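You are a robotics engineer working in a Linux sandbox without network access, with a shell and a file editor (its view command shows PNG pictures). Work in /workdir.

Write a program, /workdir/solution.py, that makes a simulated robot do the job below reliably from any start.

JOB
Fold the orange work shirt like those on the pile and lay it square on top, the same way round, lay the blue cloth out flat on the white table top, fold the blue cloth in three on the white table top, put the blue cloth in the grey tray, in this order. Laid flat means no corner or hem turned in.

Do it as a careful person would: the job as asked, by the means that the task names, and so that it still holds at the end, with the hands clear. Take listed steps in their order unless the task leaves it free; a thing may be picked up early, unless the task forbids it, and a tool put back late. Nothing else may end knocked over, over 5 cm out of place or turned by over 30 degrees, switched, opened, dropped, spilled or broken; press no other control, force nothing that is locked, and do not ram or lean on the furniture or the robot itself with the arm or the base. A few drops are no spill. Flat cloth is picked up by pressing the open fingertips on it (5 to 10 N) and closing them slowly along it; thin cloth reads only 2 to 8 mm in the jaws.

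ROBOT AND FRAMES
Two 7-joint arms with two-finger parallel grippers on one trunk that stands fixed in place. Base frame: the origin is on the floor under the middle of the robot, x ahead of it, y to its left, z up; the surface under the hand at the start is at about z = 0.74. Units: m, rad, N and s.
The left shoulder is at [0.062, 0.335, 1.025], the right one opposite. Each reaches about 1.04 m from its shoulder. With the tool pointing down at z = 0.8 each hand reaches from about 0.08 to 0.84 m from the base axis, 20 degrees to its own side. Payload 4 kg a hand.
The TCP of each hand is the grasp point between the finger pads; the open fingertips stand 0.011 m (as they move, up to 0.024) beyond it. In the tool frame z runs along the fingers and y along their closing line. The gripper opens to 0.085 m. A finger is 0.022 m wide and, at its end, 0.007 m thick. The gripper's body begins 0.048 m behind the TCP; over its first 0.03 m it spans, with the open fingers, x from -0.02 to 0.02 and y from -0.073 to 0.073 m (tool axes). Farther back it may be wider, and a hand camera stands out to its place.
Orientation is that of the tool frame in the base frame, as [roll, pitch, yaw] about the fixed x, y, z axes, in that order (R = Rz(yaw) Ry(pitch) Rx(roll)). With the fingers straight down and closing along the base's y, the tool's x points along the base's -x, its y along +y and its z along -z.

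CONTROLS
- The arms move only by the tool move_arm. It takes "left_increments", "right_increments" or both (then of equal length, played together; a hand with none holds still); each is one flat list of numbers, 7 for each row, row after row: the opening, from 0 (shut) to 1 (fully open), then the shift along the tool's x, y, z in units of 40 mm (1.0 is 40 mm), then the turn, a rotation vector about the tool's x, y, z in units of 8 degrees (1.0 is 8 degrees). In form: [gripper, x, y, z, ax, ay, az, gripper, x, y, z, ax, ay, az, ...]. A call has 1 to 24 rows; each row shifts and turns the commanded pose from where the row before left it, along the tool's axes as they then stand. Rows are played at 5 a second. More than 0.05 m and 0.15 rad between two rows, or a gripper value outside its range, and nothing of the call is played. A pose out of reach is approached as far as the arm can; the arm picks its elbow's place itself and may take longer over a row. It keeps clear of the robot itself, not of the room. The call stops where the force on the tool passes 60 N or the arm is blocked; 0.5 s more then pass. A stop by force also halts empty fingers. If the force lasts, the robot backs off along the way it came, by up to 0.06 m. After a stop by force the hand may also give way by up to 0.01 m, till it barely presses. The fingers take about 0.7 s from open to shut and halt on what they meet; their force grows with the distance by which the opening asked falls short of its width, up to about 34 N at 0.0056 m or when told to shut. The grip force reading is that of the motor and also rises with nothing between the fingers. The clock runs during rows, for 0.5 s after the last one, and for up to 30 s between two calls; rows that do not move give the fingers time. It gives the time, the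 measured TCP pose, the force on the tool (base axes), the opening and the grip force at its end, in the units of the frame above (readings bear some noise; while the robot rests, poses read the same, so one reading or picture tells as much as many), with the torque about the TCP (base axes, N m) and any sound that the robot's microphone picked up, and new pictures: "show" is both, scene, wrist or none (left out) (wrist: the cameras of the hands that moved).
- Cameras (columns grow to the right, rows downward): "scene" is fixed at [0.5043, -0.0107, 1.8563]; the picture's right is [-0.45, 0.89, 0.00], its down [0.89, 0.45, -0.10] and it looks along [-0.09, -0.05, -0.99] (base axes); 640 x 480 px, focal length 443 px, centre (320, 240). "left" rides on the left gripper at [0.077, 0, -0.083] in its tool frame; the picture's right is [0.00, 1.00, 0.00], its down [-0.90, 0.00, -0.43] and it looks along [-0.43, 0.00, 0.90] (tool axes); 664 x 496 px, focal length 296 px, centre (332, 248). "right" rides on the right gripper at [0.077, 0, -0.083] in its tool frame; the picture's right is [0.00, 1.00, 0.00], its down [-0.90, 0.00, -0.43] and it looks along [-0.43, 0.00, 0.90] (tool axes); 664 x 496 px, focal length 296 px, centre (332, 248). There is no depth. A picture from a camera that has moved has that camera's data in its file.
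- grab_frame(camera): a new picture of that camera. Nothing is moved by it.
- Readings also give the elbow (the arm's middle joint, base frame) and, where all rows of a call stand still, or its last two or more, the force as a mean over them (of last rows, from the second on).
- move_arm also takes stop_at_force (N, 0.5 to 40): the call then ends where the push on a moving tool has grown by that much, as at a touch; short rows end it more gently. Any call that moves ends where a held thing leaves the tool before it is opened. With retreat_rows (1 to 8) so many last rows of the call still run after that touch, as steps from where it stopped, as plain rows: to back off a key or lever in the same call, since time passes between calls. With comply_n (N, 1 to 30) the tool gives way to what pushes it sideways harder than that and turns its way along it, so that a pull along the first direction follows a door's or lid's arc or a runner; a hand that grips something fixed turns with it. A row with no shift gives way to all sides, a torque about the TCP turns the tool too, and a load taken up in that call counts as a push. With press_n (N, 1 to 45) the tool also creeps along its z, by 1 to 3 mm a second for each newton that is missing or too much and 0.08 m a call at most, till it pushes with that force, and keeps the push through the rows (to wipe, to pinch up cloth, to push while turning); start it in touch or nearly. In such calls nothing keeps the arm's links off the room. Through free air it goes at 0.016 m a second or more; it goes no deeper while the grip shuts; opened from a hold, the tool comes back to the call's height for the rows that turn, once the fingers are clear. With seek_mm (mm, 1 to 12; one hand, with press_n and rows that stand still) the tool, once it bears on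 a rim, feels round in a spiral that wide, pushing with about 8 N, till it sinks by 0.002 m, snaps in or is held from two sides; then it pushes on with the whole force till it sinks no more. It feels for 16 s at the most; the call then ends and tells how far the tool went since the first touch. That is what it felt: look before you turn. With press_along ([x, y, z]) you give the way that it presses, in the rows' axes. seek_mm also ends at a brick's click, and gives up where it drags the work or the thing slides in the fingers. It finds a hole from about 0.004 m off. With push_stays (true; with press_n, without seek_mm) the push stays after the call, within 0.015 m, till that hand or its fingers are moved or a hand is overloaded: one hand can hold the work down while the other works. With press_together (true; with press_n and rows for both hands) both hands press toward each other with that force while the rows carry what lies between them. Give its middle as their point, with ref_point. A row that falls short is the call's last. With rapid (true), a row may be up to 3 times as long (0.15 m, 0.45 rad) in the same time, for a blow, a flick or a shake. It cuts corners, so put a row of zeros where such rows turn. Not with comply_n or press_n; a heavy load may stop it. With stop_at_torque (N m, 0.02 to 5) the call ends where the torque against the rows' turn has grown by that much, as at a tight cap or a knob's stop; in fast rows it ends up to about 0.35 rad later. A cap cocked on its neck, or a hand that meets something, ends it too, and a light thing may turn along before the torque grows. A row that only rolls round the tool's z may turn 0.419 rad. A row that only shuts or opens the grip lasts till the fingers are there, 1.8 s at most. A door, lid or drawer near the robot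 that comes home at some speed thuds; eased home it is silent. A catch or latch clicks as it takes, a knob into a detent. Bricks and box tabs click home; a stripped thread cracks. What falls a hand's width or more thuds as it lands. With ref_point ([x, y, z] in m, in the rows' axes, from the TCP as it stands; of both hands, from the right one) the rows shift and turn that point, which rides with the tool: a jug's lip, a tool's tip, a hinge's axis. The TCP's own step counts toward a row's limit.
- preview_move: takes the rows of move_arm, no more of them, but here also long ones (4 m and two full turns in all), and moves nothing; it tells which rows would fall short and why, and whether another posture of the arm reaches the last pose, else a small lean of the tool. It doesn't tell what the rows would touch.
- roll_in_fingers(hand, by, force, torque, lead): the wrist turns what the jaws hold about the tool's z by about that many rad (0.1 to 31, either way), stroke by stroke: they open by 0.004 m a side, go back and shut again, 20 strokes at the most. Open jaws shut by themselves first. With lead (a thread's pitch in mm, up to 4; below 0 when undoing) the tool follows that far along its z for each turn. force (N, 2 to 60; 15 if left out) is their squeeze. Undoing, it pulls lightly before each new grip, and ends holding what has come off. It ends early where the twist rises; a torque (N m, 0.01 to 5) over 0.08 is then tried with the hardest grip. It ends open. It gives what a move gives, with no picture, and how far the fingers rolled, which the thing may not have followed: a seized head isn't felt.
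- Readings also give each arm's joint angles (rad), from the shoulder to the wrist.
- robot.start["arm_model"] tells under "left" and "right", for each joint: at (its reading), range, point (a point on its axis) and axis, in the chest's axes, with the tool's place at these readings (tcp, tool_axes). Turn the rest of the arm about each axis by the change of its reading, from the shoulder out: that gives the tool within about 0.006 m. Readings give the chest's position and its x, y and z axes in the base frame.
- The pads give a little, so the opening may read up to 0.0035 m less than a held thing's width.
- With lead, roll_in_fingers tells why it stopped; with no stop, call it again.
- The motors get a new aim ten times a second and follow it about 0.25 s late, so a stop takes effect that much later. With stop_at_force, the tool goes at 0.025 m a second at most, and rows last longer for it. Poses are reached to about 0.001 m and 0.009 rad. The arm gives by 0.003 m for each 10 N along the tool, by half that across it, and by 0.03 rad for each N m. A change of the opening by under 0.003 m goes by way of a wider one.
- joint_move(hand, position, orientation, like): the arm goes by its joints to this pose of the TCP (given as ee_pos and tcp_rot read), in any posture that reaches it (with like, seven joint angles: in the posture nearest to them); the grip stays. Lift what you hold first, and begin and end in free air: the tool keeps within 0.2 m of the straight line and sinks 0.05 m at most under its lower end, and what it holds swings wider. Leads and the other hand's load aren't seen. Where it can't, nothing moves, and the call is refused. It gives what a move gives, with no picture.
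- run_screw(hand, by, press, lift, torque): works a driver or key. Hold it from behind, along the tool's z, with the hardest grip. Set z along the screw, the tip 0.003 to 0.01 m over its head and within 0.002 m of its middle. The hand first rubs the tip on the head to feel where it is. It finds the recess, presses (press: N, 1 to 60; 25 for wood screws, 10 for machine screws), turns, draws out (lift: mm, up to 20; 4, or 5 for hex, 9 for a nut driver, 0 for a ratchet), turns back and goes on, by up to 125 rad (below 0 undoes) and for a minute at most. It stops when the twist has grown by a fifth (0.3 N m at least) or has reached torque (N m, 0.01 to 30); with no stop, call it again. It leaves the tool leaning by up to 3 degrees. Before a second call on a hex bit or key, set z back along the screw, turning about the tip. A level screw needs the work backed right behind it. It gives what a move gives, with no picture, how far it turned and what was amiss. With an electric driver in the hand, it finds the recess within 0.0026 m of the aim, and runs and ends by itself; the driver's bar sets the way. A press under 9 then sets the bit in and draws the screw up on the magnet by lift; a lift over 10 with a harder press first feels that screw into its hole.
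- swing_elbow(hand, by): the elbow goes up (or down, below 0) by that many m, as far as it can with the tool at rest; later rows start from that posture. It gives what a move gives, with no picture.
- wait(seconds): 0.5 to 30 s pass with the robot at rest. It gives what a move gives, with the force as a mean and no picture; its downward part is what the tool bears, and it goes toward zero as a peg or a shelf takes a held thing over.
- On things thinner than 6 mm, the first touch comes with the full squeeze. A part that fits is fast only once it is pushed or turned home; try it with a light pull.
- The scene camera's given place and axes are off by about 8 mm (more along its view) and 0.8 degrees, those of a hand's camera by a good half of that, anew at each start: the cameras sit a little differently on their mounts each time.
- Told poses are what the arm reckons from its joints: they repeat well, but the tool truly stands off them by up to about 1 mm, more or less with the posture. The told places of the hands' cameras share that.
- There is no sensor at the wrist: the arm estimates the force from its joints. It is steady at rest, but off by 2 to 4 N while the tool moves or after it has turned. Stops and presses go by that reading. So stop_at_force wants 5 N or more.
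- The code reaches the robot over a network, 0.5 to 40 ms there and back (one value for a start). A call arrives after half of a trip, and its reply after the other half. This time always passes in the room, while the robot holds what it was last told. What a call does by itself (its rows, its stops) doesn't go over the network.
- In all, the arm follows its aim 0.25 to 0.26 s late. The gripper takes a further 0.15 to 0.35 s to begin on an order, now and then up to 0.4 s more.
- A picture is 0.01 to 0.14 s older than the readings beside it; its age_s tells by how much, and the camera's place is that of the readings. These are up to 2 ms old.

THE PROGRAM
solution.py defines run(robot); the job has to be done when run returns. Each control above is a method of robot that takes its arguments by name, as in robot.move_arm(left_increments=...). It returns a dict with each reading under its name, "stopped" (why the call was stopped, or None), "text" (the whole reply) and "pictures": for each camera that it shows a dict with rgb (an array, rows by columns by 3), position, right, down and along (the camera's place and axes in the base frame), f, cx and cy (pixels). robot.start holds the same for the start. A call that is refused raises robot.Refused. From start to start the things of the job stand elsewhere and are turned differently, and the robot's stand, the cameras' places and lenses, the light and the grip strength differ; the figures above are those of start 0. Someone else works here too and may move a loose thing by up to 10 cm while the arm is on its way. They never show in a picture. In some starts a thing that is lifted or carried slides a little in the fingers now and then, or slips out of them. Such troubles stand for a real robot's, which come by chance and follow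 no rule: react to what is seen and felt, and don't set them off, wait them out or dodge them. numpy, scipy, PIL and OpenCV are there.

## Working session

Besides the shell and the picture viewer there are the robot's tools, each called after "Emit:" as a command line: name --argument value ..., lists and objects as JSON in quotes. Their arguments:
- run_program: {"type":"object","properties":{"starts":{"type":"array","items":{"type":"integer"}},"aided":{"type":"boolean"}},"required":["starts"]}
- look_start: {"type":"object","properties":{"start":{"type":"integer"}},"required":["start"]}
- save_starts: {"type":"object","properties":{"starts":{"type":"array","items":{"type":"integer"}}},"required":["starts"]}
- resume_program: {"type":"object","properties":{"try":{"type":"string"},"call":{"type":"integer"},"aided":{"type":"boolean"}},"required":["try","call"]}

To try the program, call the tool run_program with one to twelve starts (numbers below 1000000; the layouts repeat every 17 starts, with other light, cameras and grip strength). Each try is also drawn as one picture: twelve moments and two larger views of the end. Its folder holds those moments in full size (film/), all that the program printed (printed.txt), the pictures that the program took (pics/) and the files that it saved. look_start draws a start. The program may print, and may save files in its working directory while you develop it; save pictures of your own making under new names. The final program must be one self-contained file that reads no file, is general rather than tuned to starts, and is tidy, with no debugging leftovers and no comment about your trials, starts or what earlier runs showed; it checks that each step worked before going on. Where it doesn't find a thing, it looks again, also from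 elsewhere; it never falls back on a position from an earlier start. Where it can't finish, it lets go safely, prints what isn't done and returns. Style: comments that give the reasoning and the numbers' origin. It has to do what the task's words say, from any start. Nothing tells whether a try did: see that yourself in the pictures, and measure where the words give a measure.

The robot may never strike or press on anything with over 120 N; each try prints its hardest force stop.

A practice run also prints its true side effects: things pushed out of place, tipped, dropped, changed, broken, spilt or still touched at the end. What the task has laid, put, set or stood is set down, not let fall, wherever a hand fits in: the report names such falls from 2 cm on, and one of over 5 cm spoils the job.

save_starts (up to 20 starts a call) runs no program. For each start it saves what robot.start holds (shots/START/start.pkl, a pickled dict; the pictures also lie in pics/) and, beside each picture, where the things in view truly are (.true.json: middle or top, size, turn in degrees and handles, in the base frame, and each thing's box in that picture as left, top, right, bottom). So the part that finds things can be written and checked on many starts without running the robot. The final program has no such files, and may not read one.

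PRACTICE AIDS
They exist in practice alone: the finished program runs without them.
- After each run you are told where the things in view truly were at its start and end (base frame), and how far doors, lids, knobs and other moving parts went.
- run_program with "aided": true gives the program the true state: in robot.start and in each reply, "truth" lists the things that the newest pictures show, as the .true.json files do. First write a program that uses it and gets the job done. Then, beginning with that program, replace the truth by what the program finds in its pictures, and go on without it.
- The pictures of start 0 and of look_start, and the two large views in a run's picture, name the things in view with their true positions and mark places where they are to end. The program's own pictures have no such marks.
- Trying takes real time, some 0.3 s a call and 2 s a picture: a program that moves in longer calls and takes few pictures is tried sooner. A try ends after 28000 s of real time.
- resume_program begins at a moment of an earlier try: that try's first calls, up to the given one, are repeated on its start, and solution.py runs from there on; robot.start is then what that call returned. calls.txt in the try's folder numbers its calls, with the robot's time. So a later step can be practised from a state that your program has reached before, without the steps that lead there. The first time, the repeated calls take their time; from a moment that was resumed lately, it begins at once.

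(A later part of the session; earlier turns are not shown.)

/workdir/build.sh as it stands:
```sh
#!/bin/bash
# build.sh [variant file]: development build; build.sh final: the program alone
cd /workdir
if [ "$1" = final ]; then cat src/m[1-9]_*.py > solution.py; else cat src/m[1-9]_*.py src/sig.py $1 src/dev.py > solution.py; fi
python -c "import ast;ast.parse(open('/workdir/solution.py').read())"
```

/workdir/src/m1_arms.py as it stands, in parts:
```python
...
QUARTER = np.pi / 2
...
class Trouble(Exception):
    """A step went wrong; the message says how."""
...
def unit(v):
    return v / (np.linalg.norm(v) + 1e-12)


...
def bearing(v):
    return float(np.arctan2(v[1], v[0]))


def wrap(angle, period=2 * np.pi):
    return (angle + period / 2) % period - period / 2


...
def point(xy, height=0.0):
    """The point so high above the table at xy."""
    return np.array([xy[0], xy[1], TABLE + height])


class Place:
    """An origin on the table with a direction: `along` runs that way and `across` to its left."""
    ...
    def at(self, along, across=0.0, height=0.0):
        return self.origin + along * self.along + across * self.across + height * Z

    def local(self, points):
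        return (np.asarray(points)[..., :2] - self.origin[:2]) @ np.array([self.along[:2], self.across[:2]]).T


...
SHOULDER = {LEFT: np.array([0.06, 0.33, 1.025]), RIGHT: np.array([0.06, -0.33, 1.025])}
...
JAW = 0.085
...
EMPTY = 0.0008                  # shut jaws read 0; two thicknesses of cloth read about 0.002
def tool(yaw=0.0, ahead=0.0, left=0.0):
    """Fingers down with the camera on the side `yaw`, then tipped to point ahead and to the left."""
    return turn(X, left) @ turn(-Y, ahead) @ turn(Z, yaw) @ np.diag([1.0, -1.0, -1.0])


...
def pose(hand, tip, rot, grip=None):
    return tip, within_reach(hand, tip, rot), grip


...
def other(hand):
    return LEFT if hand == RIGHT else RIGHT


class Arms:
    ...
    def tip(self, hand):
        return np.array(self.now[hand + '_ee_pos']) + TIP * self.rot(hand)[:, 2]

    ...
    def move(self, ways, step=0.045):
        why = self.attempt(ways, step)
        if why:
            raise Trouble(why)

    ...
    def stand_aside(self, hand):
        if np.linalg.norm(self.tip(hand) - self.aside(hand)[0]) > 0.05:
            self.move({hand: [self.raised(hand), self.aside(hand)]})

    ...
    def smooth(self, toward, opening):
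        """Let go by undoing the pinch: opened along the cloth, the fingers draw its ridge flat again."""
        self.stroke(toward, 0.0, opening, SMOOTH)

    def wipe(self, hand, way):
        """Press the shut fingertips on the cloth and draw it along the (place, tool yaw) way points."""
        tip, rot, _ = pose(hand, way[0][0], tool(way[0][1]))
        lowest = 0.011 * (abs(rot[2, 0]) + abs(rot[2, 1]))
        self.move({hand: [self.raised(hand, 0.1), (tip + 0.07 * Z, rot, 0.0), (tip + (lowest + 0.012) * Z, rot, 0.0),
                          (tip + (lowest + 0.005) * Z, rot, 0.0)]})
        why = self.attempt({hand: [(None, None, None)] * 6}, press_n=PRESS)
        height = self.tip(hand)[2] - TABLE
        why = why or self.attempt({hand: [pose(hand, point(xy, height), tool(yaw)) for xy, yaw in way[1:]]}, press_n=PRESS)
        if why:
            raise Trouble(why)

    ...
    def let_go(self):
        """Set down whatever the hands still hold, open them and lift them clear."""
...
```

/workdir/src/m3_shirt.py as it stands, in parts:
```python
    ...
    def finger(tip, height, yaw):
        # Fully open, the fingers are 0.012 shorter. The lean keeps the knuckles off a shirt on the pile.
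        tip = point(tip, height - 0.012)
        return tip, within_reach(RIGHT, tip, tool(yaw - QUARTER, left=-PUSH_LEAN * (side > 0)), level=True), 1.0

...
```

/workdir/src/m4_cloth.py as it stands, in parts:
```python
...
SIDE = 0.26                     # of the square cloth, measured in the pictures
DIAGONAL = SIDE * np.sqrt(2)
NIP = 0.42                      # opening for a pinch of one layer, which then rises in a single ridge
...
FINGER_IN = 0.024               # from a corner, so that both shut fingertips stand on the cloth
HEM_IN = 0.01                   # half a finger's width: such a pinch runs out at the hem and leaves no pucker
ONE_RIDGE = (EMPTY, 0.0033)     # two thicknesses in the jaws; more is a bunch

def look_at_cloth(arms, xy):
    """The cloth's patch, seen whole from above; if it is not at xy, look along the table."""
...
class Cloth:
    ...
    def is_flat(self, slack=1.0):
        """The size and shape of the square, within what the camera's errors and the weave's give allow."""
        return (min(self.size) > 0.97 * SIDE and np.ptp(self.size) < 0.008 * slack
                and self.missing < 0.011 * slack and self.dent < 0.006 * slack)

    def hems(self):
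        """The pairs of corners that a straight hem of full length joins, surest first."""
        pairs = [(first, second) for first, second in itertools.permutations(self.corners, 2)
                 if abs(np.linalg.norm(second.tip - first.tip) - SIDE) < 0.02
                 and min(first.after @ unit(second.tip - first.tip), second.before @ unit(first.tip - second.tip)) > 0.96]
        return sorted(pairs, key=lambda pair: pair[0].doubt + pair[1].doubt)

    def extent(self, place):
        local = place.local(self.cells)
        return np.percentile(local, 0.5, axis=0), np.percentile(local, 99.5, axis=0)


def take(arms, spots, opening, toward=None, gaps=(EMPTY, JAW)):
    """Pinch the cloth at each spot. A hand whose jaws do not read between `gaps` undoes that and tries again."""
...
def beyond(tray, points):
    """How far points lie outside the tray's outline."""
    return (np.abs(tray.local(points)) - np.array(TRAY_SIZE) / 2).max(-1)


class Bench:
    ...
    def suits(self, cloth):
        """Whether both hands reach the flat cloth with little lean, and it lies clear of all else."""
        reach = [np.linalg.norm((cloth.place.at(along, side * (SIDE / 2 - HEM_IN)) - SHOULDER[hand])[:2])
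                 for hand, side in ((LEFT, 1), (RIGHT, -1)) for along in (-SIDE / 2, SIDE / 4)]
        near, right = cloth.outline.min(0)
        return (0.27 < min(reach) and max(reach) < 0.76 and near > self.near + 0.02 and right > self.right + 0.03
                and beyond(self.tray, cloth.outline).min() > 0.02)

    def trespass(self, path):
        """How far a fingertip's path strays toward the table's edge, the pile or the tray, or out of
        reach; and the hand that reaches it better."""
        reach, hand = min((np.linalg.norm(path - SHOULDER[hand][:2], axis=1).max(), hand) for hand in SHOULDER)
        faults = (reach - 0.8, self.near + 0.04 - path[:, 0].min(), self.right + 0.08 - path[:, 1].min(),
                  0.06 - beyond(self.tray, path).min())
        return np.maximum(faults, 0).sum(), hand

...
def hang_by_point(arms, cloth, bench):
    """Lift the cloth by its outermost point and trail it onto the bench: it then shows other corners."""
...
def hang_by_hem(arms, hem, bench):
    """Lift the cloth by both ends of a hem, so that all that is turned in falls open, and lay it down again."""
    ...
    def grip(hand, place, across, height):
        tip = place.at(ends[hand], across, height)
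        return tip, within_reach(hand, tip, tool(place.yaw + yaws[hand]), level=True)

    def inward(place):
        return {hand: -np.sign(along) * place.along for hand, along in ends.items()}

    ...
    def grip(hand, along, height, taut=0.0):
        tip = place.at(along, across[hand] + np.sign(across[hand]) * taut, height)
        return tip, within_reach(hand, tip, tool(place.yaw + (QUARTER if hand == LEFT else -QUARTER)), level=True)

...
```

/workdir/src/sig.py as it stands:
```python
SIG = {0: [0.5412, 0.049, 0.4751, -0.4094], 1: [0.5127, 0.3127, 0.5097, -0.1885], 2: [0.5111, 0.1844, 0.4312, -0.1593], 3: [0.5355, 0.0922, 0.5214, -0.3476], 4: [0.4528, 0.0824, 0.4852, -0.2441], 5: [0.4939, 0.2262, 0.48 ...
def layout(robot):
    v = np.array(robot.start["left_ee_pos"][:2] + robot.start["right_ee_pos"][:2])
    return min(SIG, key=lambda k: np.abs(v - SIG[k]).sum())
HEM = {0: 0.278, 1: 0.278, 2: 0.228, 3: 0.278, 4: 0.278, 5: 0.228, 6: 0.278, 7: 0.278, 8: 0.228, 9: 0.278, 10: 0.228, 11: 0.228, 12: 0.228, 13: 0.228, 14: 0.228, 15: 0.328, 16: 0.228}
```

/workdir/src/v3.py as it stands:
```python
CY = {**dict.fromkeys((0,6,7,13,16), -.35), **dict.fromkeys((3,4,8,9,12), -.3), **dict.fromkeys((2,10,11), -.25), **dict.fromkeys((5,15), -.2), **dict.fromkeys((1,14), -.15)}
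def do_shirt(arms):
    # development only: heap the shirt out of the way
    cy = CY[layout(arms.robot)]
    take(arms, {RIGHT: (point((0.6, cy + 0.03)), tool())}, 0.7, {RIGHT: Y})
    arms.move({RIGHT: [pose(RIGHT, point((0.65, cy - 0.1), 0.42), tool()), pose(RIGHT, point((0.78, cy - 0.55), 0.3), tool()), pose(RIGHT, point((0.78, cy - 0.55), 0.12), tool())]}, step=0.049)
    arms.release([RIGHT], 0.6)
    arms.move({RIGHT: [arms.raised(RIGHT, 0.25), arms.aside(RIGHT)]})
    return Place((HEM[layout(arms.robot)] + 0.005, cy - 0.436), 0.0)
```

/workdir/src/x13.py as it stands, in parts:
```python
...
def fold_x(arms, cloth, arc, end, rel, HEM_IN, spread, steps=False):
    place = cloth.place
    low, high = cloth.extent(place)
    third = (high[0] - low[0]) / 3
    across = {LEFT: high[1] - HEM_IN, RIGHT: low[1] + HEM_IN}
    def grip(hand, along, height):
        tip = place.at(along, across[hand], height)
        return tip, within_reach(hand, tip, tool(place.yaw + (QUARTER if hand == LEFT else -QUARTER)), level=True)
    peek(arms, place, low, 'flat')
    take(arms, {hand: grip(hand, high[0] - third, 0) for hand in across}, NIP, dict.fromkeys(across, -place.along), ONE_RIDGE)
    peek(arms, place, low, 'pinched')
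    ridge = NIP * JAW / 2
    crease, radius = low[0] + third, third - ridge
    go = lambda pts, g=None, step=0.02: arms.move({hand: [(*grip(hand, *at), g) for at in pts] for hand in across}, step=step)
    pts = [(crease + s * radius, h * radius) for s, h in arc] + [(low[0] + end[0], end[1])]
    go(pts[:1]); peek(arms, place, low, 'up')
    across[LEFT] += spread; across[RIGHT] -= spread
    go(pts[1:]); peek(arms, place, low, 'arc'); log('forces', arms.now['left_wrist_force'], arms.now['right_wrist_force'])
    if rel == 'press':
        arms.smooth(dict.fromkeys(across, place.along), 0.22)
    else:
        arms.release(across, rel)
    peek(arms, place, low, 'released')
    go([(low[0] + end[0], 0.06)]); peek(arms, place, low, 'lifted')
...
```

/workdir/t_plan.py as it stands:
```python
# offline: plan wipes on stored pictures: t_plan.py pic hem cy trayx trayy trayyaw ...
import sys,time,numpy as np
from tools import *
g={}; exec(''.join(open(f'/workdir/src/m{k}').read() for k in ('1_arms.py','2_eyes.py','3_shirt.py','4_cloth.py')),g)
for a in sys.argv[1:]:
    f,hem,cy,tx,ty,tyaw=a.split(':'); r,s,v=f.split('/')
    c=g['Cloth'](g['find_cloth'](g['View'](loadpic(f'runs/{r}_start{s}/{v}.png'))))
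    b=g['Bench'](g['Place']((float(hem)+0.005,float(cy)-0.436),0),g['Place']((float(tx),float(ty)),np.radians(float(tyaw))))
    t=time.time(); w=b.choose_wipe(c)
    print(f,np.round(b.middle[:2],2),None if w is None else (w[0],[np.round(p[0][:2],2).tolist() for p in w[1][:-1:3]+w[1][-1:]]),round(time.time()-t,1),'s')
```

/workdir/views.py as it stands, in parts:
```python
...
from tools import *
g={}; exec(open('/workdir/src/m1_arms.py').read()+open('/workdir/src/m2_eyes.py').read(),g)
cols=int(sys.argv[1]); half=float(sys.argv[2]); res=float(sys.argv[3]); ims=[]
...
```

View /workdir/tmp/m.jpg

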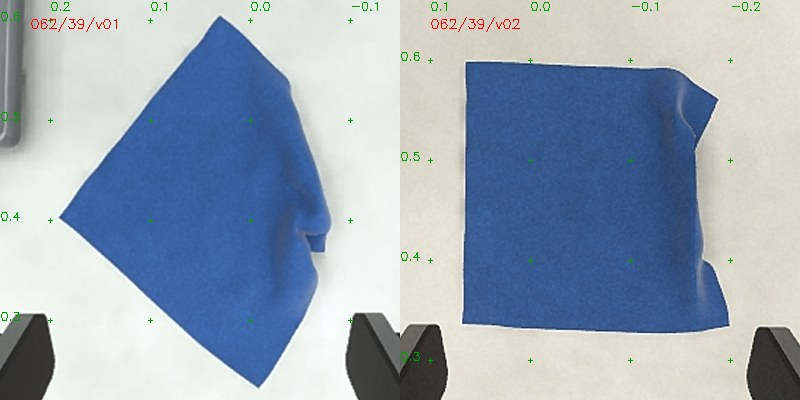

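```bash
cd /workdir && ls runs | tail -3 && sed -n '/^class Bench/,/^def as_strip/p' src/m4_cloth.py
```

```text
061_start53
061_start61
062_start39
class Bench:
    """The free part of the table between the pile and the tray, with the place where the cloth is folded."""

    def __init__(self, pile, tray):
        self.tray = tray
        self.near, self.right = pile.at(PILE_NEAR)[0], pile.origin[1] + PILE_HALF
        left = min(tray.at(a * TRAY_SIZE[0] / 2, b * TRAY_SIZE[1] / 2)[1] for a in (1, -1) for b in (1, -1))
        # However the cloth is turned, its corners then stay 0.05 off the tray and 0.08 off the table's edge.
        self.middle = point((self.near + DIAGONAL / 2 + 0.08, np.clip(left - DIAGONAL / 2 - 0.05, -0.17, -0.06)))

    def suits(self, cloth):
        """Whether both hands reach the flat cloth with little lean, and it lies clear of all else."""
        reach = [np.linalg.norm((cloth.place.at(along, side * (SIDE / 2 - HEM_IN)) - SHOULDER[hand])[:2])
                 for hand, side in ((LEFT, 1), (RIGHT, -1)) for along in (-SIDE / 2, SIDE / 4)]
        near, right = cloth.outline.min(0)
        return (0.27 < min(reach) and max(reach) < 0.76 and near > self.near + 0.02 and right > self.right + 0.03
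                and beyond(self.tray, cloth.outline).min() > 0.02)

    def trespass(self, path):
        """How far a fingertip's path strays toward the table's edge, the pile or the tray, or out of
        reach; and the hand that reaches it better."""
        reach, hand = min((np.linalg.norm(path - SHOULDER[hand][:2], axis=1).max(), hand) for hand in SHOULDER)
        faults = (reach - 0.8, self.near + 0.04 - path[:, 0].min(), self.right + 0.08 - path[:, 1].min(),
                  0.06 - beyond(self.tray, path).min())
        return np.maximum(faults, 0).sum(), hand

    def plan_wipe(self, corner, least, trail, then):
        """The cost, hand and way points of the best stroke from a corner that should be at least so long.

        It sets out along the diagonal, so that the cloth is only ever pulled, then bends and runs
        straight again. The cloth swings in behind like a trailer of length `trail`. It should end in
        the middle, square to the robot, and with room for a stroke along the points `then`.
        """
        step, radius = 0.025, 1.3 * trail
        start = corner.tip + FINGER_IN * corner.inward
        then = Place(start, bearing(-corner.inward)).local(then)
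        plans = []
        for lead, arc, tail in itertools.product((0.025, 0.075), np.arange(-0.275, 0.28, step), np.arange(0.05, 0.45, step)):
            run = np.arange(0, lead + abs(arc) + tail, step)
            course = bearing(-corner.inward) + np.sign(arc) * np.clip(run - lead, 0, abs(arc)) / radius
            path = start[:2] + step * np.cumsum(np.c_[np.cos(course), np.sin(course)] * (run > 0)[:, None], axis=0)
            lie = np.array(list(itertools.accumulate(course, lambda old, new: old + step / trail * np.sin(new - old))))
            end = Place(path[-1], lie[-1])
            # A corner may lie in a bad place; it is the way out of there that counts.
            fault, hand = self.trespass(path[2:])
            later, _ = self.trespass(np.array([end.at(*spot)[:2] for spot in then]))
            cost = (30 * fault + 3 * max(least - run[-1], 0) + later
                    + np.linalg.norm(end.at(FINGER_IN - DIAGONAL / 2) - self.middle)
                    + 0.03 * abs(wrap(lie[-1] - QUARTER / 2, QUARTER)) + 0.1 * abs(arc) + 0.2 * (0.075 - lead))
            # The hand turns with the cloth, about the middle of the wrist's range.
            yaws = bearing(self.middle - SHOULDER[hand]) + lie - (lie[0] + lie[-1]) / 2
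            plans.append((cost, fault, hand, list(zip(map(point, path), yaws))))
        return min(plans, key=lambda plan: plan[0])

    def choose_wipe(self, cloth):
        """The hand and way points of the stroke that does the most good; None if no corner offers one."""
        # A heap follows any bend. An open square turns about a point 0.23 behind its corner, and
        # it wrinkles on a tighter one.
        trail = 0.07 if cloth.share < 0.6 else 0.23
        needs = []
        for corner in cloth.corners:
            # A stroke takes out the slack along its diagonal, and best that next to its corner.
            slack = DIAGONAL - np.ptp(cloth.outline @ corner.inward[:2])
            short = DIAGONAL / 2 - (cloth.middle - corner.tip) @ corner.inward
            # While much is hidden, the pull from a corner whose hems already lie straight runs through all of it.
            gain = 2 * slack + 3 * short + 2 * corner.straight * (cloth.share < 0.85)
            needs.append((gain - 0.2 * max(corner.doubt - 2, 0), 0.05 + 1.5 * slack, corner))
        choices = []
        for gain, least, corner in needs:
            # In an open square, the neediest corner keeps its place when another one is drawn.
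            _, length, neediest = max(needs, key=lambda need: need[0])
            then = [neediest.tip - share * length * neediest.inward for share in (0, 0.5, 1)]
            if neediest is corner or cloth.share < 0.6:
                then = [corner.tip + FINGER_IN * corner.inward]
            cost, fault, hand, way = self.plan_wipe(corner, least, trail, then)
            if fault < 0.025:
                choices.append((cost - gain, hand, way))
        return min(choices, key=lambda choice: choice[0])[1:] if choices else None


def hang_by_point(arms, cloth, bench):
    """Lift the cloth by its outermost point and trail it onto the bench: it then shows other corners."""
    edge = point(cloth.outline[np.argmax(np.linalg.norm(cloth.outline - cloth.middle[:2], axis=1))])
    way = unit(edge - cloth.middle)
    tip, end = edge - 0.035 * way, bench.middle + 0.14 * way
    hand = min(SHOULDER, key=lambda hand: max(np.linalg.norm(spot - SHOULDER[hand]) for spot in (tip, end)))
    rot = tool(easy_yaw(hand, bearing(way), (tip, 0), (end, 0)))
    arms.stand_aside(other(hand))
    take(arms, {hand: (tip, within_reach(hand, tip, rot, level=True))}, NIP)
    arms.move({hand: [pose(hand, tip + DIAGONAL * Z, rot), pose(hand, end + DIAGONAL * (Z - 0.7 * way), rot),
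                      pose(hand, end + 0.006 * Z, rot)]}, step=0.03)
    arms.smooth({hand: 0 * Z}, NIP)


def ways_round(start, end, ends):
    """For hands that carry a line at `ends` along it, shut across it: their yaws from the line's.

    Each hand is turned the way round that suits its wrist on the whole way, but never both with the
    camera toward the other: they would touch.
    """
    by = wrap(end.yaw - start.yaw)

    def strain(hand, yaw):
        return max(abs(wrap(start.yaw + yaw - bearing(start.at(ends[hand]) - SHOULDER[hand])) + swing) for swing in (
            0, by - wrap(bearing(end.at(ends[hand]) - SHOULDER[hand]) - bearing(start.at(ends[hand]) - SHOULDER[hand]))))

    return min(({LEFT: left, RIGHT: right} for left, right in ((0, np.pi), (0, 0), (np.pi, np.pi))),
               key=lambda yaws: max(strain(hand, yaw) for hand, yaw in yaws.items()))


def hang_by_hem(arms, hem, bench):
    """Lift the cloth by both ends of a hem, so that all that is turned in falls open, and lay it down again."""
    first, second = hem
    # The outline runs anticlockwise, so the cloth lies to the left of the way from the first corner to the second.
    line = Place((first.tip + second.tip) / 2, bearing(second.tip - first.tip))
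    half = np.linalg.norm(second.tip - first.tip) / 2 - 0.04
    side = min((1, -1), key=lambda side: np.linalg.norm(line.at(side * half) - SHOULDER[LEFT])
               + np.linalg.norm(line.at(-side * half) - SHOULDER[RIGHT]))
    ends = {LEFT: side * half, RIGHT: -side * half}
    goal = Place(bench.middle + side * SIDE / 2 * X, side * QUARTER)
    by = wrap(goal.yaw - line.yaw)
    yaws = {hand: easy_yaw(hand, line.yaw + QUARTER, (line.at(along), 0), (goal.at(along), by)) - line.yaw
            for hand, along in ends.items()}

    def grip(hand, place, across, height):
        tip = place.at(ends[hand], across, height)
        return tip, within_reach(hand, tip, tool(place.yaw + yaws[hand]), level=True)

    def inward(place):
        return {hand: -np.sign(along) * place.along for hand, along in ends.items()}

    take(arms, {hand: grip(hand, line, 2 * HEM_IN, 0) for hand in ends}, NIP, inward(line))
    ends = {hand: along - np.sign(along) * NIP * JAW / 2 for hand, along in ends.items()}
    high = SIDE + 0.03
    turning = [(Place(line.origin + s * (goal.origin - line.origin), line.yaw + s * by), 0.1 + s * 0.12, high)
               for s in (0, 0.33, 0.67, 1)]
    # Down at 45 degrees, the lower hem stays where it lands and the cloth is laid out from it.
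    way = turning + [(goal, 0.22, SIDE - 0.025), (goal, 0.04, 0.03), (goal, 2 * HEM_IN, 0.008)]
    arms.move({hand: [(*grip(hand, *at), None) for at in way] for hand in ends}, step=0.03)
    arms.smooth(inward(goal), NIP)


def spread_cloth(arms, xy, bench, idle):
    """Draw the cloth over the table by its corners until it lies flat where it can be folded.

    That takes out crumples and pleats, but hardly unrolls what is turned in. So after two idle strokes
    the cloth is hung up instead.
    """
    best, hung = None, 0
    for count in range(24):
        cloth = look_at_cloth(arms, xy)
        flat = cloth.is_flat(1.0 if count < 10 else 1.4)
        if flat and bench.suits(cloth):
            return cloth
        if best is None:
            best = cloth
        elif flat or cloth.share > best.share + 0.05 or cloth.share > 0.95 and cloth.missing < best.missing - 0.004:
            best, idle = cloth, 0
        else:
            idle += 1
        in_tray = beyond(bench.tray, cloth.middle) < 0
        try:
            stroke = bench.choose_wipe(cloth) if idle < 2 and not in_tray else None
            if stroke:
                hand, way = stroke
                xy = way[-1][0] + DIAGONAL / 2 * unit(way[-2][0] - way[-1][0])
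                arms.stand_aside(other(hand))
                arms.wipe(hand, way)
            else:
                best, idle, xy, hems = None, 0, bench.middle, cloth.hems()
                if hems and not in_tray:
                    # A folded edge can pass for a hem, so another one is taken each time.
                    hung += 1
                    hang_by_hem(arms, hems[(hung - 1) % len(hems)], bench)
                else:
                    hang_by_point(arms, cloth, bench)
        except Trouble as trouble:
            print('Trying again:', trouble)
            arms.let_go()
    raise Trouble('the cloth would not lie flat')


def fold_in_three(arms, cloth):
    """Pinch up the line a third in from the far hem and carry it to the near hem: the middle third turns
    over on the near one, and the far third comes to lie on top of both."""
    place = cloth.place
    low, high = cloth.extent(place)
    third = (high[0] - low[0]) / 3
    crease = low[0] + third
    across = {LEFT: high[1] - HEM_IN, RIGHT: low[1] + HEM_IN}

    def grip(hand, along, height, taut=0.0):
        tip = place.at(along, across[hand] + np.sign(across[hand]) * taut, height)
        return tip, within_reach(hand, tip, tool(place.yaw + (QUARTER if hand == LEFT else -QUARTER)), level=True)

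    # The finger that stays creeps a little, so the ridge forms 0.003 nearer than the pinch's middle.
    take(arms, {hand: grip(hand, high[0] - third + 0.003, 0) for hand in across}, NIP,
         dict.fromkeys(across, -place.along), ONE_RIDGE)
    ways = {}
    for hand in across:
        # The cloth is stiff enough to shove the near third along, so the middle third is kept straight:
        # the fingers go round the crease on a full arc, and 0.004 outward (about 5 N) so that it does not sag.
        radius = place.local(arms.tip(hand))[0] - crease
        arc = [(crease + radius * np.cos(angle), radius * np.sin(angle), 0.004) for angle in (0.85, 1.3, 1.75, 2.3)]
        way = [(crease + 1.04 * radius, 0.5 * radius)] + arc + [(crease - radius - 0.001, 0.014, 0.004)]
        ways[hand] = [(*grip(hand, *at), None) for at in way]
    arms.move(ways, step=0.02)
    # Opened under pressure, the near finger lays the ridge over onto the near hem. Any wider, it would
    # draw out the lowest layer.
    arms.smooth(dict.fromkeys(across, place.along), 0.22)


def as_strip(cloth):
```

```bash
cd /workdir && python - <<'E'
s=open('src/m4_cloth.py').read()
a=s.index("    def plan_wipe"); b=s.index("def hang_by_point")
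s=s[:a]+'''    def strokes(self, start, trail):
        """The strokes from a Place that stay on the bench, each as (price, length, last Place, hand, way points).

        A stroke sets out straight, so that the cloth is only ever pulled, then bends and runs straight
        again. The cloth swings in behind like a trailer of length `trail`.
        """
        step, radius = 0.025, 1.3 * trail
        for lead, arc, tail in itertools.product((0.025, 0.075), np.arange(-0.275, 0.28, step), np.arange(0.05, 0.45, step)):
            run = np.arange(0, lead + abs(arc) + tail, step)
            course = start.yaw + np.sign(arc) * np.clip(run - lead, 0, abs(arc)) / radius
            path = start.origin[:2] + step * np.cumsum(np.c_[np.cos(course), np.sin(course)] * (run > 0)[:, None], axis=0)
            # The start may lie in a bad place; it is the way out of there that counts.
            fault, hand = self.trespass(path[2:])
            if fault < 0.015:
                lie = np.array(list(itertools.accumulate(course, lambda old, new: old + step / trail * np.sin(new - old))))
                # The hand turns with the cloth, about the middle of the wrist's range.
                yaws = bearing(self.middle - SHOULDER[hand]) + lie - (lie[0] + lie[-1]) / 2
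                price = 10 * fault + 0.1 * abs(arc) + 0.2 * (0.075 - lead)
                yield price, run[-1], Place(path[-1], lie[-1]), hand, list(zip(path, yaws))

    def misfit(self, finger):
        """How far a cloth that trails from a fingertip at this Place is from lying square in the middle."""
        return (np.linalg.norm(finger.at(FINGER_IN - DIAGONAL / 2) - self.middle)
                + 0.03 * abs(wrap(finger.yaw - QUARTER / 2, QUARTER)))

    def choose_wipe(self, cloth, spent, may_back):
        """The stroke that does the most good, as (whether it only makes room, hand, way points); or None.

        A corner at `spent` has just been drawn in vain. All costs are in m of misplacement.
        """
        # A heap follows any bend. An open square turns about a point 0.23 behind its corner, and
        # it wrinkles on a tighter one.
        heap = cloth.share < 0.6
        trail = 0.07 if heap else 0.23
        choices = []
        for corner in cloth.corners:
            start = Place(corner.tip + FINGER_IN * corner.inward, bearing(-corner.inward))
            along, across = start.local(cloth.outline).T
            # A stroke takes out the slack along its diagonal, and best that next to its corner.
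            slack = DIAGONAL - np.ptp(along)
            short = DIAGONAL / 2 - (cloth.middle - corner.tip) @ corner.inward
            # While much is hidden, the pull from a corner whose hems already lie straight runs through all of it.
            gain = (2 * slack + 3 * short + 2 * corner.straight * (cloth.share < 0.85) - 0.2 * max(corner.doubt - 2, 0)
                    - 0.3 * (spent is not None and np.linalg.norm(start.origin[:2] - spent) < 0.06))
            # What is turned under unrolls at half the stroke's pace; a pleat needs less.
            least = 0.05 + 1.5 * slack
            choices += [(price + 3 * max(least - length, 0) + self.misfit(end) - gain, False, hand, way)
                        for price, length, end, hand, way in self.strokes(start, trail)]
            if may_back and not heap and slack > 0.02:
                # Where there is no room for that, the cloth is first drawn back by its other side.
                back = Place(start.at(along[np.abs(across) < 0.01].min() + 0.03), start.yaw + np.pi)
                behind = back.local(start.origin)[0]
                for price, _, end, hand, way in self.strokes(back, trail):
                    later = np.array([end.at(behind - share * least) for share in (0, 0.5, 1)])
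                    price += 5 * self.trespass(later[:, :2])[0] + self.misfit(Place(later[-1], end.yaw + np.pi))
                    choices.append((price + 0.15 - gain, True, hand, way))
        return min(choices, key=lambda choice: choice[0])[1:] if choices else None


'''+s[b:]

a=s.index("    def hems(self)"); b=s.index("    def extent")
s=s[:a]+'''    def hems(self):
        """The pairs of corners that a long straight edge joins; first the surest hems that lie abreast of the robot."""
        pairs = []
        for first, second in itertools.permutations(self.corners, 2):
            edge = second.tip - first.tip
            length = np.linalg.norm(edge)
            if 0.8 < length / SIDE < 1.08 and min(first.after @ edge, -second.before @ edge) > 0.92 * length:
                doubt = first.doubt + second.doubt + abs(length - SIDE) / 0.01 + 3 * abs(edge[0]) / length
                pairs.append((doubt, first, second))
        return [pair[1:] for pair in sorted(pairs, key=lambda pair: pair[0])]

'''+s[b:]

s=s.replace("half = np.linalg.norm(second.tip - first.tip) / 2 - 0.04","half = np.linalg.norm(second.tip - first.tip) / 2 - 0.03")
a=s.index("    take(arms, {hand: grip(hand, line, 2 * HEM_IN"); b=s.index("def fold_in_three")
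s=s[:a]+'''    take(arms, {hand: grip(hand, line, HEM_IN, 0) for hand in ends}, NIP, inward(line), ONE_RIDGE)
    ends = {hand: along - np.sign(along) * (NIP * JAW / 2 - TAUT) for hand, along in ends.items()}
    turning = [(Place(line.origin + s * (goal.origin - line.origin), line.yaw + s * by), 0.1 + s * 0.22, SIDE + 0.04)
               for s in (0, 0.33, 0.67, 1)]
    # Lowered straight, the free hem would curl under. So it is dragged a little all the way down.
    laying = [(goal, *at) for at in ((0.32, 0.255), (0.24, 0.225), (0.14, 0.16), (0.06, 0.07), (HEM_IN, 0.008))]
    arms.move({hand: [(*grip(hand, *at), None) for at in turning + laying] for hand in ends}, step=0.03)
    arms.smooth(inward(goal), NIP)


def spread_cloth(arms, xy, bench, idle):
    """Draw the cloth over the table by its corners until it lies flat where it can be folded.

    That takes out crumples, pleats and large flaps, but hardly unrolls a narrow hem that is turned in.
    So after two idle strokes the cloth is hung up by a hem instead.
    """
    best, spent, backed, hung = None, None, False, 0
    for count in range(30):
        cloth = look_at_cloth(arms, xy)
        flat = cloth.is_flat(1.0 if count < 10 else 1.4)
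        if flat and bench.suits(cloth):
            return cloth
        if best is None:
            best = cloth
        elif flat or cloth.share > best.share + 0.05 or cloth.share > 0.95 and cloth.missing < best.missing - 0.004:
            best, idle = cloth, 0
        elif not backed:
            idle += 1
        in_tray = beyond(bench.tray, cloth.middle) < 0
        hems = [] if in_tray else cloth.hems()
        stroke = None
        if idle < (2 if hems else 4) and not in_tray:
            stroke = bench.choose_wipe(cloth, spent if idle and not backed else None, not backed)
        backed = False
        try:
            if stroke:
                backed, hand, way = stroke
                spent = way[-1][0]
                xy = spent + DIAGONAL / 2 * unit(way[-2][0] - spent)
                arms.stand_aside(other(hand))
                arms.wipe(hand, way)
            else:
                best, idle, xy = None, 0, bench.middle
                if hems:
                    # A folded edge can pass for a hem, so another one is taken each time.
                    hung += 1
                    hang_by_hem(arms, hems[(hung - 1) % len(hems)], bench)
                else:
                    hang_by_point(arms, cloth, bench)
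        except Trouble as trouble:
            print('Trying again:', trouble)
            arms.let_go()
    raise Trouble('the cloth would not lie flat')


'''+s[b:]
s=s.replace("""    # The finger that stays creeps a little, so the ridge forms 0.003 nearer than the pinch's middle.
    take(arms, {hand: grip(hand, high[0] - third + 0.003, 0) for hand in across}, NIP,
         dict.fromkeys(across, -place.along), ONE_RIDGE)
""","""    take(arms, {hand: grip(hand, high[0] - third, 0) for hand in across}, NIP, dict.fromkeys(across, -place.along), ONE_RIDGE)
""")
s=s.replace("""        # The cloth is stiff enough to shove the near third along, so the middle third is kept straight:
        # the fingers go round the crease on a full arc, and 0.004 outward (about 5 N) so that it does not sag.
        radius = place.local(arms.tip(hand))[0] - crease
        arc = [(crease + radius * np.cos(angle), radius * np.sin(angle), 0.004) for angle in (0.85, 1.3, 1.75, 2.3)]
        way = [(crease + 1.04 * radius, 0.5 * radius)] + arc + [(crease - radius - 0.001, 0.014, 0.004)]
""","""        # The cloth is stiff enough to shove the near third along, so the middle third is kept straight: the
        # fingers rise and go round the crease on a full arc. That draws the near hem in by about 0.007.
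        radius = place.local(arms.tip(hand))[0] - crease
        arc = [(crease + radius * np.cos(angle), radius * np.sin(angle), TAUT) for angle in (0.85, 1.3, 1.75, 2.3)]
        way = [(crease + 1.04 * radius, 0.5 * radius)] + arc + [(crease - radius + 0.007, 0.014, TAUT)]
""")
s=s.replace("ONE_RIDGE = (EMPTY","TAUT = 0.004                    # each hand moves out by this, a pull of about 5 N, so that a held line does not sag\nONE_RIDGE = (EMPTY")
open('src/m4_cloth.py','w').write(s)
s=open('src/m1_arms.py').read()
s=s.replace("tip, rot, _ = pose(hand, way[0][0], tool(way[0][1]))","tip, rot, _ = pose(hand, point(way[0][0]), tool(way[0][1]))")
open('src/m1_arms.py','w').write(s)
s=open('t_plan.py').read()
s=s.replace("b.choose_wipe(c)","b.choose_wipe(c,None,True)").replace("(w[0],[np.round(p[0][:2],2).tolist() for p in w[1][:-1:3]+w[1][-1:]])","(w[0],w[1],[np.round(p[0][:2],2).tolist() for p in w[2][:-1:3]+w[2][-1:]]),len(c.hems())")
open('t_plan.py','w').write(s)
E
A=0.228:-0.25:0.53:0.23:90; B=0.228:-0.2:0.64:0.294:0; C=0.328:-0.2:0.63:0.28:90; D=0.228:-0.15:0.677:0.355:4
python t_plan.py 054/27/v03:$A 054/27/v04:$A 061/61/v04:$A 061/61/v10:$A 054/22/v03:$B 054/22/v04:$B 061/39/v03:$B 061/39/v04:$B 061/39/v08:$B 061/39/v10:$B 061/39/v14:$B 062/39/v02:$B 061/49/v03:$C 061/49/v04:$C 054/31/v03:$D 054/31/v04:$D 054/31/v05:$D
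```

```text
054/27/v03 [ 0.47 -0.17] (False, 'right', [[0.36, 0.06], [0.31, -0.0], [0.3, -0.07], [0.35, -0.13], [0.42, -0.15], [0.49, -0.18], [0.56, -0.2], [0.61, -0.22]]) 0 0.0 s
054/27/v04 [ 0.47 -0.17] (True, 'right', [[0.44, -0.18], [0.41, -0.25], [0.38, -0.32], [0.36, -0.39], [0.35, -0.42]]) 2 0.1 s
061/61/v04 [ 0.47 -0.17] (True, 'right', [[0.45, -0.19], [0.42, -0.26], [0.4, -0.33], [0.37, -0.4], [0.36, -0.42]]) 2 0.1 s
061/61/v10 [ 0.47 -0.17] (False, 'right', [[0.48, -0.24], [0.44, -0.3], [0.41, -0.34]]) 3 0.2 s
054/22/v03 [ 0.47 -0.06] (False, 'left', [[0.36, 0.1], [0.31, 0.04], [0.3, -0.03], [0.35, -0.09], [0.42, -0.09], [0.48, -0.05], [0.54, 0.01], [0.59, 0.06]]) 0 0.1 s
054/22/v04 [ 0.47 -0.06] (True, 'right', [[0.48, -0.08], [0.54, -0.13], [0.6, -0.18], [0.64, -0.21]]) 2 0.2 s
061/39/v03 [ 0.47 -0.06] (False, 'left', [[0.36, 0.11], [0.31, 0.05], [0.3, -0.02], [0.35, -0.08], [0.42, -0.08], [0.49, -0.04], [0.56, -0.01], [0.6, 0.02]]) 0 0.1 s
061/39/v04 [ 0.47 -0.06] (True, 'right', [[0.44, -0.02], [0.43, -0.1], [0.45, -0.17], [0.48, -0.24], [0.5, -0.31]]) 2 0.1 s
061/39/v08 [ 0.47 -0.06] (False, 'left', [[0.35, 0.04], [0.33, 0.12], [0.3, 0.19], [0.3, 0.21]]) 1 0.1 s
061/39/v10 [ 0.47 -0.06] (False, 'left', [[0.38, 0.04], [0.32, 0.0], [0.26, -0.04]]) 1 0.1 s
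061/39/v14 [ 0.47 -0.06] (True, 'left', [[0.55, -0.02], [0.62, 0.01], [0.66, 0.03]]) 1 0.2 s
062/39/v02 [ 0.47 -0.06] (False, 'right', [[0.55, -0.16], [0.58, -0.24], [0.6, -0.31]]) 2 0.2 s
061/49/v03 [ 0.57 -0.12] (False, 'right', [[0.46, 0.1], [0.42, 0.04], [0.41, -0.03], [0.45, -0.09], [0.52, -0.11], [0.59, -0.13], [0.67, -0.16], [0.71, -0.17]]) 0 0.0 s
061/49/v04 [ 0.57 -0.12] (True, 'right', [[0.49, -0.13], [0.44, -0.19], [0.4, -0.26], [0.36, -0.32]]) 2 0.2 s
054/31/v03 [ 0.47 -0.06] (False, 'right', [[0.36, 0.15], [0.33, 0.08], [0.36, 0.01], [0.42, -0.03], [0.48, -0.07], [0.55, -0.12], [0.61, -0.16]]) 0 0.1 s
054/31/v04 [ 0.47 -0.06] (False, 'left', [[0.37, -0.01], [0.3, 0.01], [0.25, 0.02]]) 2 0.2 s
054/31/v05 [ 0.47 -0.06] (False, 'left', [[0.38, 0.05], [0.31, 0.07], [0.29, 0.07]]) 4 0.2 s
```

```bash
cd /workdir && sed -i 's/self.right + 0.08 - path/self.right + 0.1 - path/' src/m4_cloth.py && ./build.sh src/v3.py
```

```text
(no output)
```

Emit:
run_program --starts '[78,56,66,52]' --aided true

```text
start 78: the program ran to its end; ended at 167 s after 61 calls; force stops 0; side effects: none; picture: runs/063_start78/film.png
truly, at the start (base frame, m): orange work shirt middle [0.595, -0.25, 0.742], its own corners (two of the hem, then the upper outer ends) [[0.228, -0.001, 0.742], [0.228, -0.499, 0.742], [0.777, -0.612, 0.741], [0.777, 0.112, 0.741]], the middle of its top edge [0.909, -0.25, 0.742], 100% lying open; blue cloth middle [0.368, 0.157, 0.754], its own corners [[0.287, 0.232, 0.742], [0.334, 0.155, 0.741], [0.346, 0.034, 0.741], [0.442, 0.134, 0.787]], 39% lying open; white table top top [0.58, -0.25, 0.74], turned -90.0 degrees; wash tray top [0.53, 0.23, 0.744], turned -90.0 degrees; grey tray middle [0.53, 0.23, 0.757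], turned -90.0 degrees
truly, at the end (base frame, m): orange work shirt middle [0.774, -0.715, 0.771], its own corners (two of the hem, then the upper outer ends) [[0.736, -0.591, 0.747], [0.578, -0.612, 0.742], [0.765, -0.548, 0.741], [0.774, -0.665, 0.753]], the middle of its top edge [0.848, -0.682, 0.767], 18% lying open; blue cloth middle [0.522, 0.225, 0.751], its own corners [[0.498, 0.352, 0.751], [0.477, 0.099, 0.745], [0.574, 0.097, 0.745], [0.55, 0.359, 0.747]], 35% lying open; white table top top [0.58, -0.25, 0.74], turned -90.0 degrees; wash tray top [0.53, 0.23, 0.744], turned -90.0 degrees; grey tray middle [0.53, 0.23, 0.757], turned -90.0 degrees; folded orange work shirt middle [0.387, -0.686, 0.769], turned -89.0 degrees; folded orange work shirt middle [0.405, -0.693, 0.749], turned -91.0 degrees

start 56: the program ran to its end; ended at 183 s after 73 calls; force stops 0; side effects: none; picture: runs/063_start56/film.png
truly, at the start (base frame, m): orange work shirt middle [0.595, -0.2, 0.742], its own corners (two of the hem, then the upper outer ends) [[0.228, 0.049, 0.742], [0.228, -0.449, 0.742], [0.777, -0.562, 0.741], [0.777, 0.162, 0.741]], the middle of its top edge [0.909, -0.2, 0.742], 100% lying open; blue cloth middle [0.369, 0.207, 0.753], its own corners [[0.287, 0.282, 0.742], [0.334, 0.205, 0.741], [0.346, 0.084, 0.741], [0.502, 0.187, 0.741]], 43% lying open; white table top top [0.58, -0.2, 0.74], turned -90.0 degrees; wash tray top [0.64, 0.294, 0.744], turned -1.0 degrees; grey tray middle [0.64, 0.294, 0.757], turned -1.0 degrees
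truly, at the end (base frame, m): orange work shirt middle [0.782, -0.741, 0.774], its own corners (two of the hem, then the upper outer ends) [[0.73, -0.549, 0.746], [0.628, -0.601, 0.743], [0.761, -0.644, 0.741], [0.791, -0.633, 0.741]], the middle of its top edge [0.88, -0.752, 0.742], 17% lying open; blue cloth middle [0.64, 0.298, 0.751], its own corners [[0.506, 0.326, 0.745], [0.515, 0.277, 0.745], [0.774, 0.248, 0.751], [0.766, 0.339, 0.745]], 33% lying open; white table top top [0.58, -0.2, 0.74], turned -90.0 degrees; wash tray top [0.64, 0.29, 0.744], turned 0.0 degrees; folded orange work shirt middle [0.387, -0.636, 0.769], turned -89.0 degrees; folded orange work shirt middle [0.405, -0.643, 0.749], turned -91.0 degrees; grey tray middle [0.64, 0.29, 0.757], turned 0.0 degrees

start 66: the program ran to its end; ended at 156 s after 58 calls; force stops 0; side effects: none; picture: runs/063_start66/film.png
truly, at the start (base frame, m): orange work shirt middle [0.695, -0.2, 0.742], its own corners (two of the hem, then the upper outer ends) [[0.328, 0.049, 0.742], [0.328, -0.449, 0.742], [0.877, -0.562, 0.741], [0.877, 0.162, 0.741]], the middle of its top edge [1.009, -0.2, 0.742], 100% lying open; blue cloth middle [0.468, 0.207, 0.754], its own corners [[0.387, 0.282, 0.742], [0.434, 0.205, 0.741], [0.446, 0.084, 0.741], [0.542, 0.184, 0.787]], 39% lying open; white table top top [0.68, -0.2, 0.74], turned -90.0 degrees; wash tray top [0.63, 0.28, 0.744], turned -90.0 degrees; grey tray middle [0.63, 0.28, 0.757], turned -90.0 degrees
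truly, at the end (base frame, m): orange work shirt middle [0.795, -0.699, 0.776], its own corners (two of the hem, then the upper outer ends) [[0.681, -0.673, 0.742], [0.723, -0.69, 0.742], [0.772, -0.601, 0.741], [0.719, -0.55, 0.741]], the middle of its top edge [0.872, -0.569, 0.742], 16% lying open; blue cloth middle [0.621, 0.278, 0.752], its own corners [[0.635, 0.405, 0.745], [0.583, 0.166, 0.745], [0.66, 0.143, 0.745], [0.679, 0.405, 0.745]], 36% lying open; white table top top [0.68, -0.2, 0.74], turned -90.0 degrees; wash tray top [0.63, 0.28, 0.744], turned -90.0 degrees; folded orange work shirt middle [0.487, -0.636, 0.769], turned -89.0 degrees; folded orange work shirt middle [0.505, -0.643, 0.749], turned -91.0 degrees; grey tray middle [0.63, 0.28, 0.757], turned -90.0 degrees

start 52: the program ran to its end; ended at 164 s after 59 calls; force stops 0; side effects: none; picture: runs/063_start52/film.png
truly, at the start (base frame, m): orange work shirt middle [0.645, -0.15, 0.742], its own corners (two of the hem, then the upper outer ends) [[0.278, 0.099, 0.742], [0.278, -0.399, 0.742], [0.827, -0.512, 0.741], [0.827, 0.212, 0.741]], the middle of its top edge [0.959, -0.15, 0.742], 100% lying open; blue cloth middle [0.418, 0.257, 0.754], its own corners [[0.337, 0.332, 0.742], [0.384, 0.255, 0.741], [0.396, 0.134, 0.741], [0.492, 0.234, 0.787]], 39% lying open; white table top top [0.63, -0.15, 0.74], turned -90.0 degrees; wash tray top [0.58, 0.33, 0.744], turned -90.0 degrees; grey tray middle [0.58, 0.33, 0.757], turned -90.0 degrees
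truly, at the end (base frame, m): orange work shirt middle [0.779, -0.666, 0.771], its own corners (two of the hem, then the upper outer ends) [[0.703, -0.555, 0.742], [0.668, -0.598, 0.741], [0.763, -0.533, 0.741], [0.733, -0.512, 0.743]], the middle of its top edge [0.793, -0.586, 0.749], 17% lying open; blue cloth middle [0.579, 0.331, 0.752], its own corners [[0.556, 0.461, 0.745], [0.537, 0.22, 0.745], [0.601, 0.201, 0.751], [0.614, 0.456, 0.748]], 33% lying open; white table top top [0.63, -0.15, 0.74], turned -90.0 degrees; wash tray top [0.58, 0.33, 0.744], turned -90.0 degrees; folded orange work shirt middle [0.437, -0.586, 0.769], turned -89.0 degrees; folded orange work shirt middle [0.455, -0.593, 0.749], turned -91.0 degrees; grey tray middle [0.58, 0.33, 0.757], turned -90.0 degrees
```

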